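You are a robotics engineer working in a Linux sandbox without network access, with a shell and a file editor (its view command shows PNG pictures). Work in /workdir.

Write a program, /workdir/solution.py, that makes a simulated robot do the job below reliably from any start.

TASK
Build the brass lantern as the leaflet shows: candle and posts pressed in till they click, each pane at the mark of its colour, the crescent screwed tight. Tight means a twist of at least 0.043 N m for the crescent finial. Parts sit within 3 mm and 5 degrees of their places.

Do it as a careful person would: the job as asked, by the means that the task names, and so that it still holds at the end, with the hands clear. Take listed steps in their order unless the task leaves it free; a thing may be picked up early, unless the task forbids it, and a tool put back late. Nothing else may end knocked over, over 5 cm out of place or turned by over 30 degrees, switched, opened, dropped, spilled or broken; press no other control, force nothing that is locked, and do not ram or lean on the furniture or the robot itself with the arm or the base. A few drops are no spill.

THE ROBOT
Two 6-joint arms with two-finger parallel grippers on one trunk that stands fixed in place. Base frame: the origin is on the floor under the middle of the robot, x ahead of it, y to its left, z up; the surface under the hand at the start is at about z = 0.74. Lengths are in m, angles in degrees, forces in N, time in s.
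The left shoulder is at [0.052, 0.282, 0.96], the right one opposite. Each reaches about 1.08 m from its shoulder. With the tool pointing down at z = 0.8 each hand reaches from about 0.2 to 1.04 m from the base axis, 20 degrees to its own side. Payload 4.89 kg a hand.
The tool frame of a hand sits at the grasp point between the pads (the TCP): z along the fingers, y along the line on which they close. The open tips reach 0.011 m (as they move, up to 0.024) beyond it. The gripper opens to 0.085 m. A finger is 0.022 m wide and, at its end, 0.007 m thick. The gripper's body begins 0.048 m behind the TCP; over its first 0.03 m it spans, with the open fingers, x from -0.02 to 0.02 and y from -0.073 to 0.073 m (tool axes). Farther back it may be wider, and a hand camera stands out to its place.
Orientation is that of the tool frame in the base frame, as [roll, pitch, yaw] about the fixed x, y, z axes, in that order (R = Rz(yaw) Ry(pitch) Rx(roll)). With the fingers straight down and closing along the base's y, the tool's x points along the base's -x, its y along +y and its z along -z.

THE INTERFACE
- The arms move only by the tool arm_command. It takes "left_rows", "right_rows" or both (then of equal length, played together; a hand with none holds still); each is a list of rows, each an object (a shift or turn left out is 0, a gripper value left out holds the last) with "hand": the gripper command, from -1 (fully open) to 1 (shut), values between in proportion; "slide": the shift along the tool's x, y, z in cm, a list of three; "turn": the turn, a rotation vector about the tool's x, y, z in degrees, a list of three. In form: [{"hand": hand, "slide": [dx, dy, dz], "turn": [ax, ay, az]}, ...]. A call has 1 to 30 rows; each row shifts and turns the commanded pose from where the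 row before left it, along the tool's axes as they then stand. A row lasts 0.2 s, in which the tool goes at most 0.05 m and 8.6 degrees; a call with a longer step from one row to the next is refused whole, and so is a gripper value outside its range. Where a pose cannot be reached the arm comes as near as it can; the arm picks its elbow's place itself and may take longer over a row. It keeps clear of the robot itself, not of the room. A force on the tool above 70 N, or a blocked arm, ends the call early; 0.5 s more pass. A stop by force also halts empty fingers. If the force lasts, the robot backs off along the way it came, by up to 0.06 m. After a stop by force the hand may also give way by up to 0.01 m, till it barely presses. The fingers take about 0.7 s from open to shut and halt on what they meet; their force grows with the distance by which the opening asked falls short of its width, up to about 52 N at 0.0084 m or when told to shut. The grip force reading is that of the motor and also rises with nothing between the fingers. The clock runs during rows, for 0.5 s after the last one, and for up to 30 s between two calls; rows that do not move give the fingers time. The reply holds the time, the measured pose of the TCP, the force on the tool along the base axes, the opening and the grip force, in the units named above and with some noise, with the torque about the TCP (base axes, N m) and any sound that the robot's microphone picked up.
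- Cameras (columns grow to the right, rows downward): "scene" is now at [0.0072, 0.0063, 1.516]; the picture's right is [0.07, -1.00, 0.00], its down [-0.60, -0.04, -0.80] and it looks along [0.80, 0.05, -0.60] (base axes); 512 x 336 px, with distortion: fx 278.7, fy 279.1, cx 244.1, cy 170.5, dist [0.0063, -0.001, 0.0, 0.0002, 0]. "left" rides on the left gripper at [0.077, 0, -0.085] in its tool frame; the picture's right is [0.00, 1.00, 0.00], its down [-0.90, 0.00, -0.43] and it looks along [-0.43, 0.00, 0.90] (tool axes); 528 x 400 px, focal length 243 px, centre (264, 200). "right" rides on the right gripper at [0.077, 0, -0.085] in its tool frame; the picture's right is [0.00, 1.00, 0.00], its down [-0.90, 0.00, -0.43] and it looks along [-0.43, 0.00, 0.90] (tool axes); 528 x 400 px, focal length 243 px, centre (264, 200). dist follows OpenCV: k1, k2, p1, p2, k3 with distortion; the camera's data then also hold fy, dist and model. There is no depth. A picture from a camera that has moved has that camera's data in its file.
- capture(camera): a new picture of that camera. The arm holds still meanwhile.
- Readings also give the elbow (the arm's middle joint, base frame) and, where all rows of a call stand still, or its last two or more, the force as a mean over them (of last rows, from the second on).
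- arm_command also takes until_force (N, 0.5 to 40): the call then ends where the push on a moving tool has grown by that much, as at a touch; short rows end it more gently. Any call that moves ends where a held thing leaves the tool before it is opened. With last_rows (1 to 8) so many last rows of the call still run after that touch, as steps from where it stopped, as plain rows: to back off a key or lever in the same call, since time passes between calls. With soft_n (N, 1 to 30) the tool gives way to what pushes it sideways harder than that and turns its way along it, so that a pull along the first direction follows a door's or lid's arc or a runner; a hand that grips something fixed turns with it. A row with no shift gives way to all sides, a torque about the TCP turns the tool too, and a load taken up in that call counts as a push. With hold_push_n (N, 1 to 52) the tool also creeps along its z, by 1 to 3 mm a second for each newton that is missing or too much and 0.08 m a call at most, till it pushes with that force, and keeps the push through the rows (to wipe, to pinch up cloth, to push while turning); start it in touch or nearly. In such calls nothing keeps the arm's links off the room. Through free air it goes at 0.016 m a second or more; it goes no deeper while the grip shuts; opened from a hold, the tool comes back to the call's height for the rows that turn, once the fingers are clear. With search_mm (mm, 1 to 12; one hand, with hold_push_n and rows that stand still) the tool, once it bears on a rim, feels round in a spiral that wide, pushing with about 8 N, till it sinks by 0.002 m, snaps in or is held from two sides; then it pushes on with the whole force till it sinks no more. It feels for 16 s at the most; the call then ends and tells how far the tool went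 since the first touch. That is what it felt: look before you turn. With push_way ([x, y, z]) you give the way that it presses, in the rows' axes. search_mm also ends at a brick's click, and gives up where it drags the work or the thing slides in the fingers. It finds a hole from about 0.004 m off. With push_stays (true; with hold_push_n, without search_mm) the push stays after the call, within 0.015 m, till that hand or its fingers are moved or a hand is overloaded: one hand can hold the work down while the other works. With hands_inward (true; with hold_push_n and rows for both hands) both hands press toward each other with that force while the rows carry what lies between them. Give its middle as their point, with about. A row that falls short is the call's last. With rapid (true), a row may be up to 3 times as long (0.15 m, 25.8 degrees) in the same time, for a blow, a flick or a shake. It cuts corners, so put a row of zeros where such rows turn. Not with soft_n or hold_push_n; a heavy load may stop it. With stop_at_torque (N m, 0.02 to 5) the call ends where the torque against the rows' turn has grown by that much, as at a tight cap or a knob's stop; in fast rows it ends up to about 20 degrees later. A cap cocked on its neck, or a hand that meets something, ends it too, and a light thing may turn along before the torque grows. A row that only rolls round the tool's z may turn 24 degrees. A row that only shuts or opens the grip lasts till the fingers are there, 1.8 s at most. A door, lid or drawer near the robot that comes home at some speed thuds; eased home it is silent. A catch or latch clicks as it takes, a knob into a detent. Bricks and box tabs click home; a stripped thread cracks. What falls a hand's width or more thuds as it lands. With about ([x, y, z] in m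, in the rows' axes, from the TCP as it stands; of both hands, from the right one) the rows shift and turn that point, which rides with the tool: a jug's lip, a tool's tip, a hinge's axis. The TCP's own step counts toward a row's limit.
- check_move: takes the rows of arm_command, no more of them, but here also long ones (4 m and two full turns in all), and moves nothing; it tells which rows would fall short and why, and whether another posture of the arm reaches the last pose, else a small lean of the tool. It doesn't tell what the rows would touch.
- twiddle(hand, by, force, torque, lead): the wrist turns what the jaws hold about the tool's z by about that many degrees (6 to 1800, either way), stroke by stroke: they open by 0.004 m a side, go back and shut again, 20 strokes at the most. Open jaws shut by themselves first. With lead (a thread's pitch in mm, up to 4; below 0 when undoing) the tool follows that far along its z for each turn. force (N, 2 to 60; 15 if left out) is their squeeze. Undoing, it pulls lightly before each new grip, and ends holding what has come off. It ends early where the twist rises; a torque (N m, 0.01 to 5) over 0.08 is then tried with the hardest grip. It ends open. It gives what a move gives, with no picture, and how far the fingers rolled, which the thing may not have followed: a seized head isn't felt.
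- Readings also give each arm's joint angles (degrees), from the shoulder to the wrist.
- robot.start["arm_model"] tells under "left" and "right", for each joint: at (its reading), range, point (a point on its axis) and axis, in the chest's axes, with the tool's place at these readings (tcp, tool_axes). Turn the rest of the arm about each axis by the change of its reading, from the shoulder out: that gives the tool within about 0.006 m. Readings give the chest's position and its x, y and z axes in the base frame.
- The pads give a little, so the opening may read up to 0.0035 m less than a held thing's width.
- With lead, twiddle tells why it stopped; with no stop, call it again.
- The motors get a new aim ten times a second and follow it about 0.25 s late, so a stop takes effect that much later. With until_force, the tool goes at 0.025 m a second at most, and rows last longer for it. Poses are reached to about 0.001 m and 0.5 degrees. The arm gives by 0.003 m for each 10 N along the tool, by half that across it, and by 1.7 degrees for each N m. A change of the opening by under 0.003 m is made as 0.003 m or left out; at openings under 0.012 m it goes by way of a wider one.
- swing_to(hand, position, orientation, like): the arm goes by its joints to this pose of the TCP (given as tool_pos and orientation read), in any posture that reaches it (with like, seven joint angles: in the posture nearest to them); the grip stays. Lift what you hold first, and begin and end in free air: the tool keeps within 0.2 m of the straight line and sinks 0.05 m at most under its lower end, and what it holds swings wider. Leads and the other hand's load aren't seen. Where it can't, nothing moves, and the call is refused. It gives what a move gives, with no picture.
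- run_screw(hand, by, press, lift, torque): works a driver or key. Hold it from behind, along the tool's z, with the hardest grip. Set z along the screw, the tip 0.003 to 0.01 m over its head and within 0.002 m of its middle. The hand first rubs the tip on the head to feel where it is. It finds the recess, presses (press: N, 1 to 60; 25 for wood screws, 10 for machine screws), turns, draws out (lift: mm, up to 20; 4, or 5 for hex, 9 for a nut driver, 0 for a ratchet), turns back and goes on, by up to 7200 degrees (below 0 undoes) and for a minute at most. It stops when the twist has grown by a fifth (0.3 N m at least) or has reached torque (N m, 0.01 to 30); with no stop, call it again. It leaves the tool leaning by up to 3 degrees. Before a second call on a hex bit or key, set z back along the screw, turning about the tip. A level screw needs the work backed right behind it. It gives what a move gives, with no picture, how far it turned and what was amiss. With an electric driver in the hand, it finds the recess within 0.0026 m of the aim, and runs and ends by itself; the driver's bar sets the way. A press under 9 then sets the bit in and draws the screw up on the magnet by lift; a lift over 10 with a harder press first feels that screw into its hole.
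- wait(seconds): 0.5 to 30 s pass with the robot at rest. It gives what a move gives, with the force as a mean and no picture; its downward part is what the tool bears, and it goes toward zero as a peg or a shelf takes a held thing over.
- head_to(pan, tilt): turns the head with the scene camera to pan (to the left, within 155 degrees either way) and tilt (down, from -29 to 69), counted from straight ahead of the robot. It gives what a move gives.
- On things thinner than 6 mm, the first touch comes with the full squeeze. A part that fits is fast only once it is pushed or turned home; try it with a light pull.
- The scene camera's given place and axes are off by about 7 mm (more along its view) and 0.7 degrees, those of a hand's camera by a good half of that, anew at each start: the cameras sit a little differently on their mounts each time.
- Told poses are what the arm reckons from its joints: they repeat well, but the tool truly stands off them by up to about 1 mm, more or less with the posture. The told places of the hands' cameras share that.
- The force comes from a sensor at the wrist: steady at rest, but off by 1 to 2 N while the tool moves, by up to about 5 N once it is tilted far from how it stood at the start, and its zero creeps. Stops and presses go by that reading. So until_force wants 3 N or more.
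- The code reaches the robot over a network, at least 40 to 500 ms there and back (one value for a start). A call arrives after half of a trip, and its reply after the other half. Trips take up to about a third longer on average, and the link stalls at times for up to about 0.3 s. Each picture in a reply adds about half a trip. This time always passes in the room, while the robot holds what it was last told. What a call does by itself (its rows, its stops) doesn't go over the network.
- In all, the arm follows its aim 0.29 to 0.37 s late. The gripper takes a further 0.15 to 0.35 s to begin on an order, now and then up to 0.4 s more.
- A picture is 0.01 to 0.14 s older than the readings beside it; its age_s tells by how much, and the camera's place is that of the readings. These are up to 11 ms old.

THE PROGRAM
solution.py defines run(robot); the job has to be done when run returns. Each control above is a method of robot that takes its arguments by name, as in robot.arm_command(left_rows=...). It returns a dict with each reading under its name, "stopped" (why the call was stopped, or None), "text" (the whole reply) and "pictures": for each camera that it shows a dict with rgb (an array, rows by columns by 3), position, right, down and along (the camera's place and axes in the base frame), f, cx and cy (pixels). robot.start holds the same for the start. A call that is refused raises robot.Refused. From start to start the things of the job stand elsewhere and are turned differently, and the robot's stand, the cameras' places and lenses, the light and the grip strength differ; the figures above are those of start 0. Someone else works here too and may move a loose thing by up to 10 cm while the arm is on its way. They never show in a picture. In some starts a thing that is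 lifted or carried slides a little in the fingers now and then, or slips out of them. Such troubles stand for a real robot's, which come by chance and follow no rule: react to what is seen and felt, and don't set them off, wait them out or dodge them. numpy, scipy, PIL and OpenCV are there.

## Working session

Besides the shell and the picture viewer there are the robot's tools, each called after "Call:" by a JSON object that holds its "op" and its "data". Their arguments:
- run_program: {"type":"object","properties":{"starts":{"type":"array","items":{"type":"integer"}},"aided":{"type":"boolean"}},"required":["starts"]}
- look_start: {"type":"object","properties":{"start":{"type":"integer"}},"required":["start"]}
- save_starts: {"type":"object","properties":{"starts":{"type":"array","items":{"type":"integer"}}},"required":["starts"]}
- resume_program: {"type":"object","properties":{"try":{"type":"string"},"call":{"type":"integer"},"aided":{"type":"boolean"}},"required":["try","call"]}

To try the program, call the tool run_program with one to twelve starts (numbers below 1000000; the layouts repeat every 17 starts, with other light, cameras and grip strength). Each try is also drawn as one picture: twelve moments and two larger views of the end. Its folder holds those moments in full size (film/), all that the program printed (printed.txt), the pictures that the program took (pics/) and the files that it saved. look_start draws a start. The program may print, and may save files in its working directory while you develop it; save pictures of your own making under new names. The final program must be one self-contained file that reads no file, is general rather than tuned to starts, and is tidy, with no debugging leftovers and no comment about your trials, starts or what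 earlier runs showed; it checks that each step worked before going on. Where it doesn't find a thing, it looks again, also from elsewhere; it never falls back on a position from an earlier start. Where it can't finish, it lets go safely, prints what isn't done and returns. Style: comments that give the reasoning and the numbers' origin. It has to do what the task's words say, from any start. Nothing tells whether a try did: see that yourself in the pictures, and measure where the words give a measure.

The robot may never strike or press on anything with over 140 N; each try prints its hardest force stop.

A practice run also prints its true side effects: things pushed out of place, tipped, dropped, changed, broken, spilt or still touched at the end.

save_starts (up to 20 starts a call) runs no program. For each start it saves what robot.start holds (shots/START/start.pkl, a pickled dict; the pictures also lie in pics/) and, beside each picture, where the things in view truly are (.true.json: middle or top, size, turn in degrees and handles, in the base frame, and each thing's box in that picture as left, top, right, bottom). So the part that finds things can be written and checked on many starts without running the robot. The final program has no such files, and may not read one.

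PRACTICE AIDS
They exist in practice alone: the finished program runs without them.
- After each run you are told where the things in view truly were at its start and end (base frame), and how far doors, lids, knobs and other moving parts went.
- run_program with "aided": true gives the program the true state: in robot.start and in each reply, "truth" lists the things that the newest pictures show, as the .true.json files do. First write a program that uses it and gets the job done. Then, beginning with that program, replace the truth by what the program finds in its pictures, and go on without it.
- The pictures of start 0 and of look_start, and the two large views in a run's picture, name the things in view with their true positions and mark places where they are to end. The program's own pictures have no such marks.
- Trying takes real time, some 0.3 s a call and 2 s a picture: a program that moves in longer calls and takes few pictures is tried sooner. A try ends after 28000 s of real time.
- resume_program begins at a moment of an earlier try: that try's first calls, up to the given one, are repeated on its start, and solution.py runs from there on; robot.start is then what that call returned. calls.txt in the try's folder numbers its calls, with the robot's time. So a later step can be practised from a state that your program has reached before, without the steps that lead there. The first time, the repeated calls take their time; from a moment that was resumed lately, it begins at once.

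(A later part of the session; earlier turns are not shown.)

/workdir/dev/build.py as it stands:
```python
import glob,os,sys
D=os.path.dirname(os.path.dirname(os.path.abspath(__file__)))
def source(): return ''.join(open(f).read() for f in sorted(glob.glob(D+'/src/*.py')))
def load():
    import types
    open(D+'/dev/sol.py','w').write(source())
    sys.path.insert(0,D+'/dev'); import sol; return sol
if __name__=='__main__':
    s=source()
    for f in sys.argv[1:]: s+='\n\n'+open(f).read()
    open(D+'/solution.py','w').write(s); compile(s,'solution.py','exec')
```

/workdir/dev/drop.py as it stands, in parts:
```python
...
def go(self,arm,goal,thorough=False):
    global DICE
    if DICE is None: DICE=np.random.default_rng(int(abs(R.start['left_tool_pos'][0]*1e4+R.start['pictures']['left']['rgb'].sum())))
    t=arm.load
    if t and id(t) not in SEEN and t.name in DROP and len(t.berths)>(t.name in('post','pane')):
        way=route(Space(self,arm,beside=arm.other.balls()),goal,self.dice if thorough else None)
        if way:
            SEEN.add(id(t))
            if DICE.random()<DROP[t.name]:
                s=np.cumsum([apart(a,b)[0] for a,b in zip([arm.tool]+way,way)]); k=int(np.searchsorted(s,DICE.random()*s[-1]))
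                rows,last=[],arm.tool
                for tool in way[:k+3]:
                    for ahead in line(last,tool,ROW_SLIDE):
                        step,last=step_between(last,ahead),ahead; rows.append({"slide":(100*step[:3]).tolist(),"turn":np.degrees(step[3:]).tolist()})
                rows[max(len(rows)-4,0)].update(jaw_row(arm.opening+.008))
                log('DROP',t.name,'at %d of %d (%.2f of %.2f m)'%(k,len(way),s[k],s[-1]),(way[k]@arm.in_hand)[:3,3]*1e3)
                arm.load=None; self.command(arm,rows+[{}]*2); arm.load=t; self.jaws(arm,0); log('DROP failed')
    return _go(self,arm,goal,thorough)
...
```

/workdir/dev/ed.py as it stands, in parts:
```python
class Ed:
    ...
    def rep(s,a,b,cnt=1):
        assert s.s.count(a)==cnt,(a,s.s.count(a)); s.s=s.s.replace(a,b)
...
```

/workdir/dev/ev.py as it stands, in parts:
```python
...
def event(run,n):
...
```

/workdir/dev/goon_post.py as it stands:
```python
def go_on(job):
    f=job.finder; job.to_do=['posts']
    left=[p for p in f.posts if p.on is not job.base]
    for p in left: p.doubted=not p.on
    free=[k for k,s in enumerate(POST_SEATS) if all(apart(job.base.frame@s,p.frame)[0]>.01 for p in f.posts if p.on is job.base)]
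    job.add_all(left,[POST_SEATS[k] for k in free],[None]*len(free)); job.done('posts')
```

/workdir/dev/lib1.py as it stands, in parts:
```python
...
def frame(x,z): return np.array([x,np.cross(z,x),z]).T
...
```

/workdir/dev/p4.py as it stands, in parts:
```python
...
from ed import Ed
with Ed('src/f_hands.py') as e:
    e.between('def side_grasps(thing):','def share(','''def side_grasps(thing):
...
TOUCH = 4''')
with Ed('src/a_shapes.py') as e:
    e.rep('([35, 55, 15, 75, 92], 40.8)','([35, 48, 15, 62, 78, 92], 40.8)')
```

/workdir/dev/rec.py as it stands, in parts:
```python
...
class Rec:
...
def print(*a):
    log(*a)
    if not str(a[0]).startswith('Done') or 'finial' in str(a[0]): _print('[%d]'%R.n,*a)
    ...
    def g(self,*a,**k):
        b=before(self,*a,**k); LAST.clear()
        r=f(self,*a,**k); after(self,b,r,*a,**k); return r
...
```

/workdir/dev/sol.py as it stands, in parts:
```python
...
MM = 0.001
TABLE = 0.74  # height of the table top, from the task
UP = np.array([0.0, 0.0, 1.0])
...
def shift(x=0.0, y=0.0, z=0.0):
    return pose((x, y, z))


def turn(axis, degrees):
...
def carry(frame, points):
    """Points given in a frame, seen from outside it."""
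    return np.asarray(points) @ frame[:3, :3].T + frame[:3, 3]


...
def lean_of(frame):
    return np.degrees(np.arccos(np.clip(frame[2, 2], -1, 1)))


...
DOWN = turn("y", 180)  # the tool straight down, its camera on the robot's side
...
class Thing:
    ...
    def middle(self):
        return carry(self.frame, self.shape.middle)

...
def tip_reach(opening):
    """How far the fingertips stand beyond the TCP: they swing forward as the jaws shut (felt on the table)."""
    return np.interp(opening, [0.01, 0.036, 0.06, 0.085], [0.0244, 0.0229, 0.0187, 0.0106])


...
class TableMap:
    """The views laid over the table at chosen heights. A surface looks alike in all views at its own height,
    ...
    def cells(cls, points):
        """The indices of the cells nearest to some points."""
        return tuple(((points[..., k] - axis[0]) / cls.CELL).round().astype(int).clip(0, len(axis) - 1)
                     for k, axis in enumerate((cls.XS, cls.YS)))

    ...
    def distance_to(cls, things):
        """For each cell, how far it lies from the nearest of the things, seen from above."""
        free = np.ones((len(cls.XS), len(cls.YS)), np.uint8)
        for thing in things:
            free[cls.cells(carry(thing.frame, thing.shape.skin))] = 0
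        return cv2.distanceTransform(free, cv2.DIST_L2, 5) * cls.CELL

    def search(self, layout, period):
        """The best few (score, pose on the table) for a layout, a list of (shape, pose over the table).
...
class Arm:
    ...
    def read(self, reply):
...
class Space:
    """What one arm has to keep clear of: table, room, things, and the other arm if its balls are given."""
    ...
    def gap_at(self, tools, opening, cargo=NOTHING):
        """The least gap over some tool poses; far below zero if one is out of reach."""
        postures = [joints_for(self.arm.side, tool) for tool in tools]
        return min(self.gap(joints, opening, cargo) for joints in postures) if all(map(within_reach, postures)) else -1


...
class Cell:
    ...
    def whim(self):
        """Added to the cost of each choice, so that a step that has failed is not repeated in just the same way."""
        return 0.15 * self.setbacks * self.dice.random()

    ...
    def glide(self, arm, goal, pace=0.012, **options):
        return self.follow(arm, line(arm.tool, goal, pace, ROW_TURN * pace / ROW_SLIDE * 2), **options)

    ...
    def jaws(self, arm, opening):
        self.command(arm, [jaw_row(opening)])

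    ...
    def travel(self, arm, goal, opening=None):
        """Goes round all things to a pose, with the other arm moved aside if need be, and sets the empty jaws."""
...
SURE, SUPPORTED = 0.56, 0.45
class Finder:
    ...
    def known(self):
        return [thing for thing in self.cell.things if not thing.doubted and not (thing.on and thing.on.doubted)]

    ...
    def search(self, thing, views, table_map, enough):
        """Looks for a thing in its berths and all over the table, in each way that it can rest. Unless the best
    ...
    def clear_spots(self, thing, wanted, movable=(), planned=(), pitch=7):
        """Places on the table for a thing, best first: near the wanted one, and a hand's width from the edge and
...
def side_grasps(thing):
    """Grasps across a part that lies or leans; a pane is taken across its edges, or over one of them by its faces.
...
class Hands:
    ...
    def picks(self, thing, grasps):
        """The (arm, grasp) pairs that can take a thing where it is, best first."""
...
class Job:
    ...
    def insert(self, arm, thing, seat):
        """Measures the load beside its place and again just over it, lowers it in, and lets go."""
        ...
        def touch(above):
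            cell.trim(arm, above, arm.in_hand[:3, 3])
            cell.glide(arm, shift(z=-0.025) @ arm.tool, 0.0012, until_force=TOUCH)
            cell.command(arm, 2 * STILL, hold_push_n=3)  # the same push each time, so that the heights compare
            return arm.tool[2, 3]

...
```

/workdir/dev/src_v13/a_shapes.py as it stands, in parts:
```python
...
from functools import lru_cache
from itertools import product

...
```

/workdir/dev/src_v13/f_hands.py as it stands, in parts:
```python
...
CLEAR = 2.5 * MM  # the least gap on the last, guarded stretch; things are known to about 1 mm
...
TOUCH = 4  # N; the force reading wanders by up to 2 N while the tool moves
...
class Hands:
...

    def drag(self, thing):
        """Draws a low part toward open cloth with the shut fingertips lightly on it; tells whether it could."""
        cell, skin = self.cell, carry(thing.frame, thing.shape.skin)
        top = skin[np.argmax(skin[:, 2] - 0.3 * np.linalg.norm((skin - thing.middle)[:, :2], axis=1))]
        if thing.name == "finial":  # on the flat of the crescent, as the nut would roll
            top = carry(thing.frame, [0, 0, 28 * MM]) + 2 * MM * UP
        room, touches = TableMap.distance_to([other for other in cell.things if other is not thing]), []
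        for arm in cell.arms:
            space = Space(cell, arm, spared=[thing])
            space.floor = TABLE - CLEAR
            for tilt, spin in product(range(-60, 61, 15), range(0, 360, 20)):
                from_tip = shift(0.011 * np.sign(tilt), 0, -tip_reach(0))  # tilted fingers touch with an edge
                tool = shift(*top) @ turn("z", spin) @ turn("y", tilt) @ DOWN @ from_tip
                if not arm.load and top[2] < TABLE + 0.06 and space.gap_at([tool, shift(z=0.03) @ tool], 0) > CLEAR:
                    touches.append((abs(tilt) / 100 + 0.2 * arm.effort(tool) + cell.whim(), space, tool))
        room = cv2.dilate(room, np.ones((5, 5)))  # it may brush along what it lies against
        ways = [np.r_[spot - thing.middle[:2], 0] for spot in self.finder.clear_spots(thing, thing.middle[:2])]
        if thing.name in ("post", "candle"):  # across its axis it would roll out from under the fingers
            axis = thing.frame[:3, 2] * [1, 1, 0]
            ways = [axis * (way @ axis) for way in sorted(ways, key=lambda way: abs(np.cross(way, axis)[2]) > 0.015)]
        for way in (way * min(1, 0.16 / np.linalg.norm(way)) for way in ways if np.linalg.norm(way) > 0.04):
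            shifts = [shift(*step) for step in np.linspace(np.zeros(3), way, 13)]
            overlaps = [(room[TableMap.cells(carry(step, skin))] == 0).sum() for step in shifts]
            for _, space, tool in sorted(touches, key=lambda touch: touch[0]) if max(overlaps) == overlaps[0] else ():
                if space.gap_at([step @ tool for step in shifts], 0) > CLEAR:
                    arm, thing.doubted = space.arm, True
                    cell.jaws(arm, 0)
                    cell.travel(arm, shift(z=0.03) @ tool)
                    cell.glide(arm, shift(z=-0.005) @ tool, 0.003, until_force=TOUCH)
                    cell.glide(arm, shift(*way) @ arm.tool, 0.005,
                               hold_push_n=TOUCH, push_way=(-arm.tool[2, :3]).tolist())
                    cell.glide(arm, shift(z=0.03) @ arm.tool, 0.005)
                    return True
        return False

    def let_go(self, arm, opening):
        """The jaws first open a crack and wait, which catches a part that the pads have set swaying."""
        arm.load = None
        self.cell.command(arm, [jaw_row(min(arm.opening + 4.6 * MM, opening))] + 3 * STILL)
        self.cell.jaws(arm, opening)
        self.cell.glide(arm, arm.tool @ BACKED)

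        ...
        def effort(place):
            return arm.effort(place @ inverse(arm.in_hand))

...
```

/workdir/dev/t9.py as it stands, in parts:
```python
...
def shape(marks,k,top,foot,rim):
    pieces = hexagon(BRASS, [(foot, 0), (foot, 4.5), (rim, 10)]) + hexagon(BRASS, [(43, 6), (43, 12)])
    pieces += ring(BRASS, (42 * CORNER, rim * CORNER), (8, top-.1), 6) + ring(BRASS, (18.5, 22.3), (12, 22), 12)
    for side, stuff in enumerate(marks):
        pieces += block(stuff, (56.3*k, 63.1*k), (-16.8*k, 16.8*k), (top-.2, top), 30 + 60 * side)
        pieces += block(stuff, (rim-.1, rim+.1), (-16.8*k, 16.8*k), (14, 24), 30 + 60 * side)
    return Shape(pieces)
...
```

```bash
cd /workdir; export OMP_NUM_THREADS=1 OPENBLAS_NUM_THREADS=1; python - <<'E'
s=open('src/f_hands.py').read()
a=s.index('    def drag(self'); b=s.index('    def let_go(')
s=s[:a]+'''    def drag(self, thing):
        """Draws a low part toward open cloth with the shut fingertips lightly on it; tells whether it could."""
        skin = carry(thing.frame, thing.shape.skin)
        top = skin[np.argmax(skin[:, 2] - 0.3 * np.linalg.norm((skin - thing.middle)[:, :2], axis=1))]
        ways = [np.r_[spot - thing.middle[:2], 0] for spot in self.finder.clear_spots(thing, thing.middle[:2])]
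        if top[2] > TABLE + 0.06 or not ways:
            return False
        if thing.name == "finial":  # on the flat of the crescent, as the nut would roll
            top = carry(thing.frame, [0, 0, 28 * MM]) + 2 * MM * UP
        if thing.name not in ("post", "candle"):
            return self.draw(thing, top, ways)
        # Across its axis it would roll out from under the fingers, so that way they rake it from behind.
        axis = thing.frame[:3, 2] * [1, 1, 0]
        across = np.cross(axis, UP) * np.sign(np.cross(axis, UP) @ ways[0])
        behind = thing.middle - (thing.kind.side_grip[1] / 2 + 4) * MM * across
        return (self.draw(thing, top, [way for way in ways if abs(way @ across) < 0.015])
                or self.draw(thing, behind, [way for way in ways if way @ across > 0.7 * np.linalg.norm(way)])
                or self.draw(thing, top, [axis * (way @ axis) for way in ways]))

    def draw(self, thing, point, ways):
        """Sets the fingertips on a point and takes them along the first of the ways that is clear, if any is."""
        cell, skin, touches = self.cell, carry(thing.frame, thing.shape.skin), []
        for arm in cell.arms:
            space = Space(cell, arm, spared=[thing])
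            space.floor = TABLE - CLEAR
            for tilt, spin in product(range(-60, 61, 15), range(0, 360, 20)):
                from_tip = shift(0.011 * np.sign(tilt), 0, -tip_reach(0))  # tilted fingers touch with an edge
                tool = shift(*point) @ turn("z", spin) @ turn("y", tilt) @ DOWN @ from_tip
                if not arm.load and space.gap_at([tool, shift(z=0.03) @ tool], 0) > CLEAR:
                    touches.append((abs(tilt) / 100 + 0.2 * arm.effort(tool) + cell.whim(), space, tool))
        room = TableMap.distance_to([other for other in cell.things if other is not thing])
        room = cv2.dilate(room, np.ones((5, 5)))  # it may brush along what it lies against
        for way in (way * min(1, 0.16 / np.linalg.norm(way)) for way in ways if np.linalg.norm(way) > 0.04):
            shifts = [shift(*step) for step in np.linspace(np.zeros(3), way, 13)]
            overlaps = [(room[TableMap.cells(carry(step, skin))] == 0).sum() for step in shifts]
            for _, space, tool in sorted(touches, key=lambda touch: touch[0]) if max(overlaps) == overlaps[0] else ():
                if space.gap_at([step @ tool for step in shifts], 0) > CLEAR:
                    arm, thing.doubted = space.arm, True
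                    cell.jaws(arm, 0)
                    cell.travel(arm, shift(z=0.03) @ tool)
                    cell.glide(arm, shift(z=-0.005) @ tool, 0.003, until_force=TOUCH)
                    cell.glide(arm, shift(*way) @ arm.tool, 0.005,
                               hold_push_n=TOUCH, push_way=(-arm.tool[2, :3]).tolist())
                    cell.glide(arm, shift(z=0.03) @ arm.tool, 0.005)
                    return True
        return False

'''+s[b:]
open('src/f_hands.py','w').write(s)
E
cd dev; cat > x10.py <<'E'
from ev import *
job,th,vs,nv,true,ch=event('043_start165',375); f=job.finder; c=job.cell; foot=th.frame[:3,3]
f.search(th,vs,TableMap(vs,f.known()),SURE); print(th.middle,[ (t.name,t.middle) for t in f.known() if not t.on])
print(f.clear_spots(th,th.middle[:2])[:8])
c.jaws=lambda *a:None; c.travel=lambda a,t:print('travel',a.name,t[:3,3],lean_of(t)); c.glide=lambda a,t,*k,**kk:print('glide',t[:3,3]-a.tool[:3,3])
d=job.hands.draw
def draw(t,p,w): t0=time.time(); r=d(t,p,w); print('draw',p,len(w),r,time.time()-t0); return r
job.hands.draw=draw; print(job.hands.drag(th))
E
python x10.py
```

```text
[1.09 0.25 0.75] [('base', array([ 0.64, -0.13,  0.75])), ('post rack', array([0.92, 0.31, 0.75])), ('pane rack', array([ 0.86, -0.25,  0.75])), ('crown', array([1.01, 0.11, 0.75])), ('dome', array([ 1.03, -0.19,  0.78])), ('finial', array([ 0.75, -0.01,  0.75])), ('post', array([1.09, 0.25, 0.75]))]
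[(np.float64(0.7230000000000003), np.float64(0.24900000000000078)), (np.float64(0.7230000000000003), np.float64(0.2700000000000009)), (np.float64(0.7230000000000003), np.float64(0.20700000000000085)), (np.float64(0.7230000000000003), np.float64(0.29100000000000104)), (np.float64(0.7230000000000003), np.float64(0.18600000000000083)), (np.float64(0.7230000000000003), np.float64(0.22800000000000087)), (np.float64(0.7230000000000003), np.float64(0.1650000000000008)), (np.float64(0.7020000000000002), np.float64(0.24900000000000078))]
travel left [1.08 0.24 0.81] 135.0
glide [ 0.2   0.05 -0.24]
glide [0.01 0.04 0.  ]
glide [0.   0.   0.03]
draw [1.09 0.25 0.75] 43 True 0.17645025253295898
True
```

```bash
cd /workdir; export OMP_NUM_THREADS=1 OPENBLAS_NUM_THREADS=1; python - <<'E'
import sys; sys.path.insert(0,'dev')
from ed import Ed
with Ed('src/f_hands.py') as e:
    e.rep('''        return (self.draw(thing, top, [way for way in ways if abs(way @ across) < 0.015])
                or self.draw(thing, behind, [way for way in ways if way @ across > 0.7 * np.linalg.norm(way)])
''','''        better = list(takewhile(lambda way: np.linalg.norm(way) > 0.02, ways))  # than where it lies
        return (self.draw(thing, top, [way for way in better if abs(way @ across) < 0.015])
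                or self.draw(thing, behind, [way for way in better if way @ across > 0.7 * np.linalg.norm(way)])
''')
with Ed('src/a_shapes.py') as e: e.rep('from itertools import product','from itertools import product, takewhile')
E
cd dev; python x10.py | tail -n +3; python - <<'E'
from ev import *
job,th,vs,nv,true,ch=event('043_start165',375); f=job.finder; c=job.cell
f.search(th,vs,TableMap(vs,f.known()),SURE)
S=np.array(f.clear_spots(th,th.middle[:2])); d=np.linalg.norm(S-th.middle[:2],axis=1); print(len(S),np.nonzero(d<.03)[0],S[:,0].max()); k=np.nonzero(d<.12)[0]; print(np.c_[k,S[k]*1e3].astype(int).tolist())
E
```

```text
travel left [1.08 0.24 0.81] 135.0
glide [ 0.2   0.05 -0.24]
glide [0.01 0.04 0.  ]
glide [0.   0.   0.03]
draw [1.09 0.25 0.75] 6 True 0.1841585636138916
True
806 [187 205 213 231 233 254] 1.1850000000000007
[[171, 1101, 291], [180, 1101, 312], [182, 1122, 291], [184, 1080, 312], [187, 1101, 270], [192, 1080, 291], [193, 1122, 312], [197, 1122, 270], [202, 1101, 333], [205, 1101, 249], [206, 1059, 312], [210, 1080, 333], [213, 1080, 270], [215, 1122, 333], [220, 1059, 291], [223, 1143, 270], [224, 1122, 249], [225, 1143, 291], [229, 1059, 333], [231, 1101, 228], [232, 1101, 354], [233, 1080, 249], [238, 1143, 312], [239, 1080, 354], [241, 1122, 354], [242, 1059, 270], [244, 1143, 249], [250, 1122, 228], [252, 1059, 354], [254, 1080, 228], [255, 1143, 333], [264, 1164, 270], [267, 1059, 249], [268, 1164, 291], [274, 1164, 249], [278, 1143, 228], [280, 1143, 354], [283, 1122, 207], [284, 1164, 312], [309, 1038, 249], [312, 1164, 228], [315, 1164, 333], [321, 1143, 207], [342, 1185, 249], [345, 1185, 270], [346, 1185, 291], [366, 1185, 228], [372, 1164, 207], [392, 1143, 186], [395, 1185, 312], [442, 1185, 207], [452, 1143, 165], [457, 1164, 186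], [488, 1164, 165], [496, 1185, 186]]
```

```bash
cd /workdir; export OMP_NUM_THREADS=1 OPENBLAS_NUM_THREADS=1; python - <<'E'
s=open('src/f_hands.py').read()
a=s.index('        # Across its axis it would roll out'); b=s.index('    def draw(')
s=s[:a]+'''        # Across its axis it would roll out from under the fingers, so that way they rake it from behind.
        axis = thing.frame[:3, 2] * [1, 1, 0]
        across = np.cross(axis, UP) * np.sign(np.cross(axis, UP) @ ways[0])
        behind = thing.middle - (thing.kind.side_grip[1] / 2 + 4) * MM * across
        rakes = [length * across for length in (0.16, 0.11, 0.07) if ways[0] @ across > abs(ways[0] @ axis)]
        ways = [axis * (way @ axis) for way in sorted(ways, key=lambda way: abs(way @ across) > 0.015)]
        return self.draw(thing, behind, rakes) or self.draw(thing, top, ways)

'''+s[b:]
open('src/f_hands.py','w').write(s)
import sys; sys.path.insert(0,'dev')
from ed import Ed
with Ed('src/a_shapes.py') as e: e.rep('from itertools import product, takewhile','from itertools import product')
E
cd dev; python x10.py | tail -n +3; grep -n "^ *37[3-9]" ../runs/043_start165/calls.txt | cut -c1-80; python mkresume.py 043_start165 379; cd ..; python dev/build.py dev/rec.py dev/resume.py dev/goon_post.py
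```

```text
travel left [1.09 0.25 0.8 ] 135.00000000000003
glide [ 0.21  0.06 -0.24]
glide [-0.11  0.    0.  ]
glide [0.   0.   0.03]
draw [1.1  0.25 0.75] 3 True 0.16610169410705566
True
373:373 749.5 s arm_command
374:374 755.6 s arm_command
375:375 757.4 s arm_command
376:376 761.5 s arm_command
377:377 764.5 s arm_command
378:378 766.5 s arm_command
379:379 766.6 s capture
```

Call:
{"op": "resume_program", "data": {"try": "043_start165", "call": 377, "aided": true}}

```text
start 165: the program ran to its end; ended at 855 s after 27 calls; force stops 0; side effects: none; picture: runs/044_start165/film.png
truly, at the start (base frame, m): lantern base middle [0.885, -0.02, 0.754], turned -90.0 degrees; red pane middle [0.846, -0.174, 0.798], turned -109.0 degrees; green pane middle [0.865, -0.318, 0.798], turned -109.0 degrees; blue pane middle [0.825, -0.236, 0.798], turned -109.0 degrees; red pane middle [0.886, -0.256, 0.798], turned -109.0 degrees; green pane middle [0.804, -0.297, 0.798], turned -109.0 degrees; blue pane middle [0.907, -0.195, 0.798], turned -109.0 degrees; lantern crown middle [1.013, 0.113, 0.747], turned -93.0 degrees; lantern dome middle [1.027, -0.194, 0.781], turned 3.0 degrees; battery candle middle [0.756, 0.118, 0.758], turned -16.0 degrees; lantern post middle [0.907, 0.364, 0.806], turned -100.0 degrees; lantern post middle [0.898, 0.31, 0.806], turned -100.0 degrees; lantern post middle [0.888, 0.256, 0.806], turned -100.0 degrees; lantern post middle [0.962, 0.354, 0.806], turned -100.0 degrees; lantern post middle [0.953, 0.3, 0.806], turned -100.0 degrees; lantern post middle [0.943, 0.246, 0.806], turned -100.0 degrees
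truly, at the end (base frame, m): lantern base middle [0.639, -0.129, 0.754], turned -91.0 degrees; red pane middle [0.846, -0.174, 0.798], turned -109.0 degrees; green pane middle [0.865, -0.318, 0.798], turned -109.0 degrees; blue pane middle [0.825, -0.236, 0.798], turned -109.0 degrees; red pane middle [0.886, -0.256, 0.798], turned -109.0 degrees; green pane middle [0.804, -0.297, 0.798], turned -109.0 degrees; blue pane middle [0.907, -0.195, 0.798], turned -109.0 degrees; lantern crown middle [1.013, 0.113, 0.747], turned -93.0 degrees; lantern dome middle [1.027, -0.194, 0.781], turned 3.0 degrees; battery candle middle [0.639, -0.129, 0.784], turned 89.0 degrees; lantern post middle [0.589, -0.099, 0.811], turned -36.0 degrees; lantern post middle [0.638, -0.187, 0.811], turned -121.0 degrees; lantern post middle [0.589, -0.157, 0.811], turned -91.0 degrees; lantern post middle [0.975, 0.244, 0.746], turned 174.0 degrees; lantern post middle [0.64, -0.071, 0.811], turned -31.0 degrees; lantern post middle [0.689, -0.159, 0.811], turned -91.0 degrees
[16] Trying again: the post had to be drawn into the open.
[26] Trying again: no hand can grip the post.
[26] Trying again: no hand can grip the post.
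[26] Trying again: no hand can grip the post.
[26] Trying again: no hand can grip the post.
[26] Trying again: no hand can grip the post.
[26] Trying again: no hand can grip the post.
[26] Trying again: no hand can grip the post.
[26] Trying again: no hand can grip the post.
[26] Trying again: no hand can grip the post.
[26] Trying again: no hand can grip the post.
[26] Trying again: no hand can grip the post.
[26] Trying again: no hand can grip the post.
[26] Giving up: no hand can grip the post. Not done: posts.
```

```bash
cd /workdir/dev; export OMP_NUM_THREADS=1 OPENBLAS_NUM_THREADS=1; python - <<'E'
from ev import *
job,th,vs,nv,true,ch=event('043_start165',375); f=job.finder; c=job.cell
f.search(th,vs,TableMap(vs,f.known()),SURE); F=th.frame
for dx in range(0,120,10):
    th.frame=shift(-dx*MM)@F; n=list(job.hands.picks(th,side_grasps(th))); print(round(th.middle[0],3),len(n),[round(180-lean_of(th.frame@g.tool)) for a,g in n[:3]])
E
```

```text
1.091 0 []
1.081 0 []
1.071 0 []
1.061 0 []
1.051 0 []
1.041 0 []
1.031 0 []
1.021 0 []
1.011 0 []
1.001 2 [8, 8]
0.991 0 []
0.981 0 []
```

```bash
cd /workdir; export OMP_NUM_THREADS=1 OPENBLAS_NUM_THREADS=1; python - <<'E'
import sys; sys.path.insert(0,'dev')
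from ed import Ed
with Ed('src/f_hands.py') as e:
    e.rep('''        rakes = [length * across for length in (0.16, 0.11, 0.07) if ways[0] @ across > abs(ways[0] @ axis)]
''','''        frame, rakes = thing.frame, []
        for length in np.arange(0.16, 0.045, -0.01):
            thing.frame = shift(*length * across) @ frame
            if any(self.picks(thing, side_grasps(thing))):
                rakes.append((length - 0.005) * across)  # it rolls on a little
        thing.frame = frame
''')
E
cd dev; time python x10.py | tail -n +3;  cd ..; python dev/build.py dev/rec.py dev/resume.py dev/goon_post.py
```

```text
travel left [1.09 0.25 0.8 ] 135.00000000000003
glide [ 0.21  0.06 -0.24]
glide [-0.08  0.    0.  ]
glide [0.   0.   0.03]
draw [1.1  0.25 0.75] 1 True 0.17721056938171387
True
real	0m7.935s
user	0m7.561s
sys	0m0.215s
```

Call:
{"op": "resume_program", "data": {"try": "043_start165", "call": 377, "aided": true}}

```text
start 165: the program ran to its end; ended at 1000 s after 96 calls; force stops 0; side effects: none; picture: runs/045_start165/film.png
truly, at the start (base frame, m): lantern base middle [0.885, -0.02, 0.754], turned -90.0 degrees; red pane middle [0.846, -0.174, 0.798], turned -109.0 degrees; green pane middle [0.865, -0.318, 0.798], turned -109.0 degrees; blue pane middle [0.825, -0.236, 0.798], turned -109.0 degrees; red pane middle [0.886, -0.256, 0.798], turned -109.0 degrees; green pane middle [0.804, -0.297, 0.798], turned -109.0 degrees; blue pane middle [0.907, -0.195, 0.798], turned -109.0 degrees; lantern crown middle [1.013, 0.113, 0.747], turned -93.0 degrees; lantern dome middle [1.027, -0.194, 0.781], turned 3.0 degrees; battery candle middle [0.756, 0.118, 0.758], turned -16.0 degrees; lantern post middle [0.907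, 0.364, 0.806], turned -100.0 degrees; lantern post middle [0.898, 0.31, 0.806], turned -100.0 degrees; lantern post middle [0.888, 0.256, 0.806], turned -100.0 degrees; lantern post middle [0.962, 0.354, 0.806], turned -100.0 degrees; lantern post middle [0.953, 0.3, 0.806], turned -100.0 degrees; lantern post middle [0.943, 0.246, 0.806], turned -100.0 degrees
truly, at the end (base frame, m): lantern base middle [0.639, -0.129, 0.754], turned -91.0 degrees; red pane middle [0.846, -0.174, 0.798], turned -109.0 degrees; green pane middle [0.865, -0.318, 0.798], turned -109.0 degrees; blue pane middle [0.825, -0.236, 0.798], turned -109.0 degrees; red pane middle [0.886, -0.256, 0.798], turned -109.0 degrees; green pane middle [0.804, -0.297, 0.798], turned -109.0 degrees; blue pane middle [0.907, -0.195, 0.798], turned -109.0 degrees; lantern crown middle [1.013, 0.113, 0.747], turned -93.0 degrees; lantern dome middle [1.027, -0.194, 0.781], turned 3.0 degrees; battery candle middle [0.639, -0.129, 0.784], turned 89.0 degrees; lantern post middle [0.589, -0.099, 0.811], turned -36.0 degrees; lantern post middle [0.638, -0.187, 0.811], turned -121.0 degrees; lantern post middle [0.589, -0.157, 0.811], turned -91.0 degrees; lantern post middle [0.69, -0.101, 0.811], turned -138.0 degrees; lantern post middle [0.64, -0.071, 0.811], turned -31.0 degrees; lantern post middle [0.689, -0.159, 0.811], turned -91.0 degrees
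[16] Trying again: the post had to be drawn into the open.
[31] Trying again: the post had to be drawn into the open.
[44] Trying again: the post had to be drawn into the open.
```

```bash
cd /workdir; cp -r src dev/src_v14; sed -e "s/^DROP=.*/DROP={'post':.55,'pane':.55,'candle':.5,'crown':.5,'dome':.5,'finial':.5}; STOP_AFTER=None/" -e "s/DICE.random()\*s\[-1\]/DICE.random()*min(s[-1],.09 if t.name in('post','pane') else 9)/" dev/drop.py > dev/drop2.py; python dev/build.py dev/rec.py dev/drop2.py
```

```text
(no output)
```

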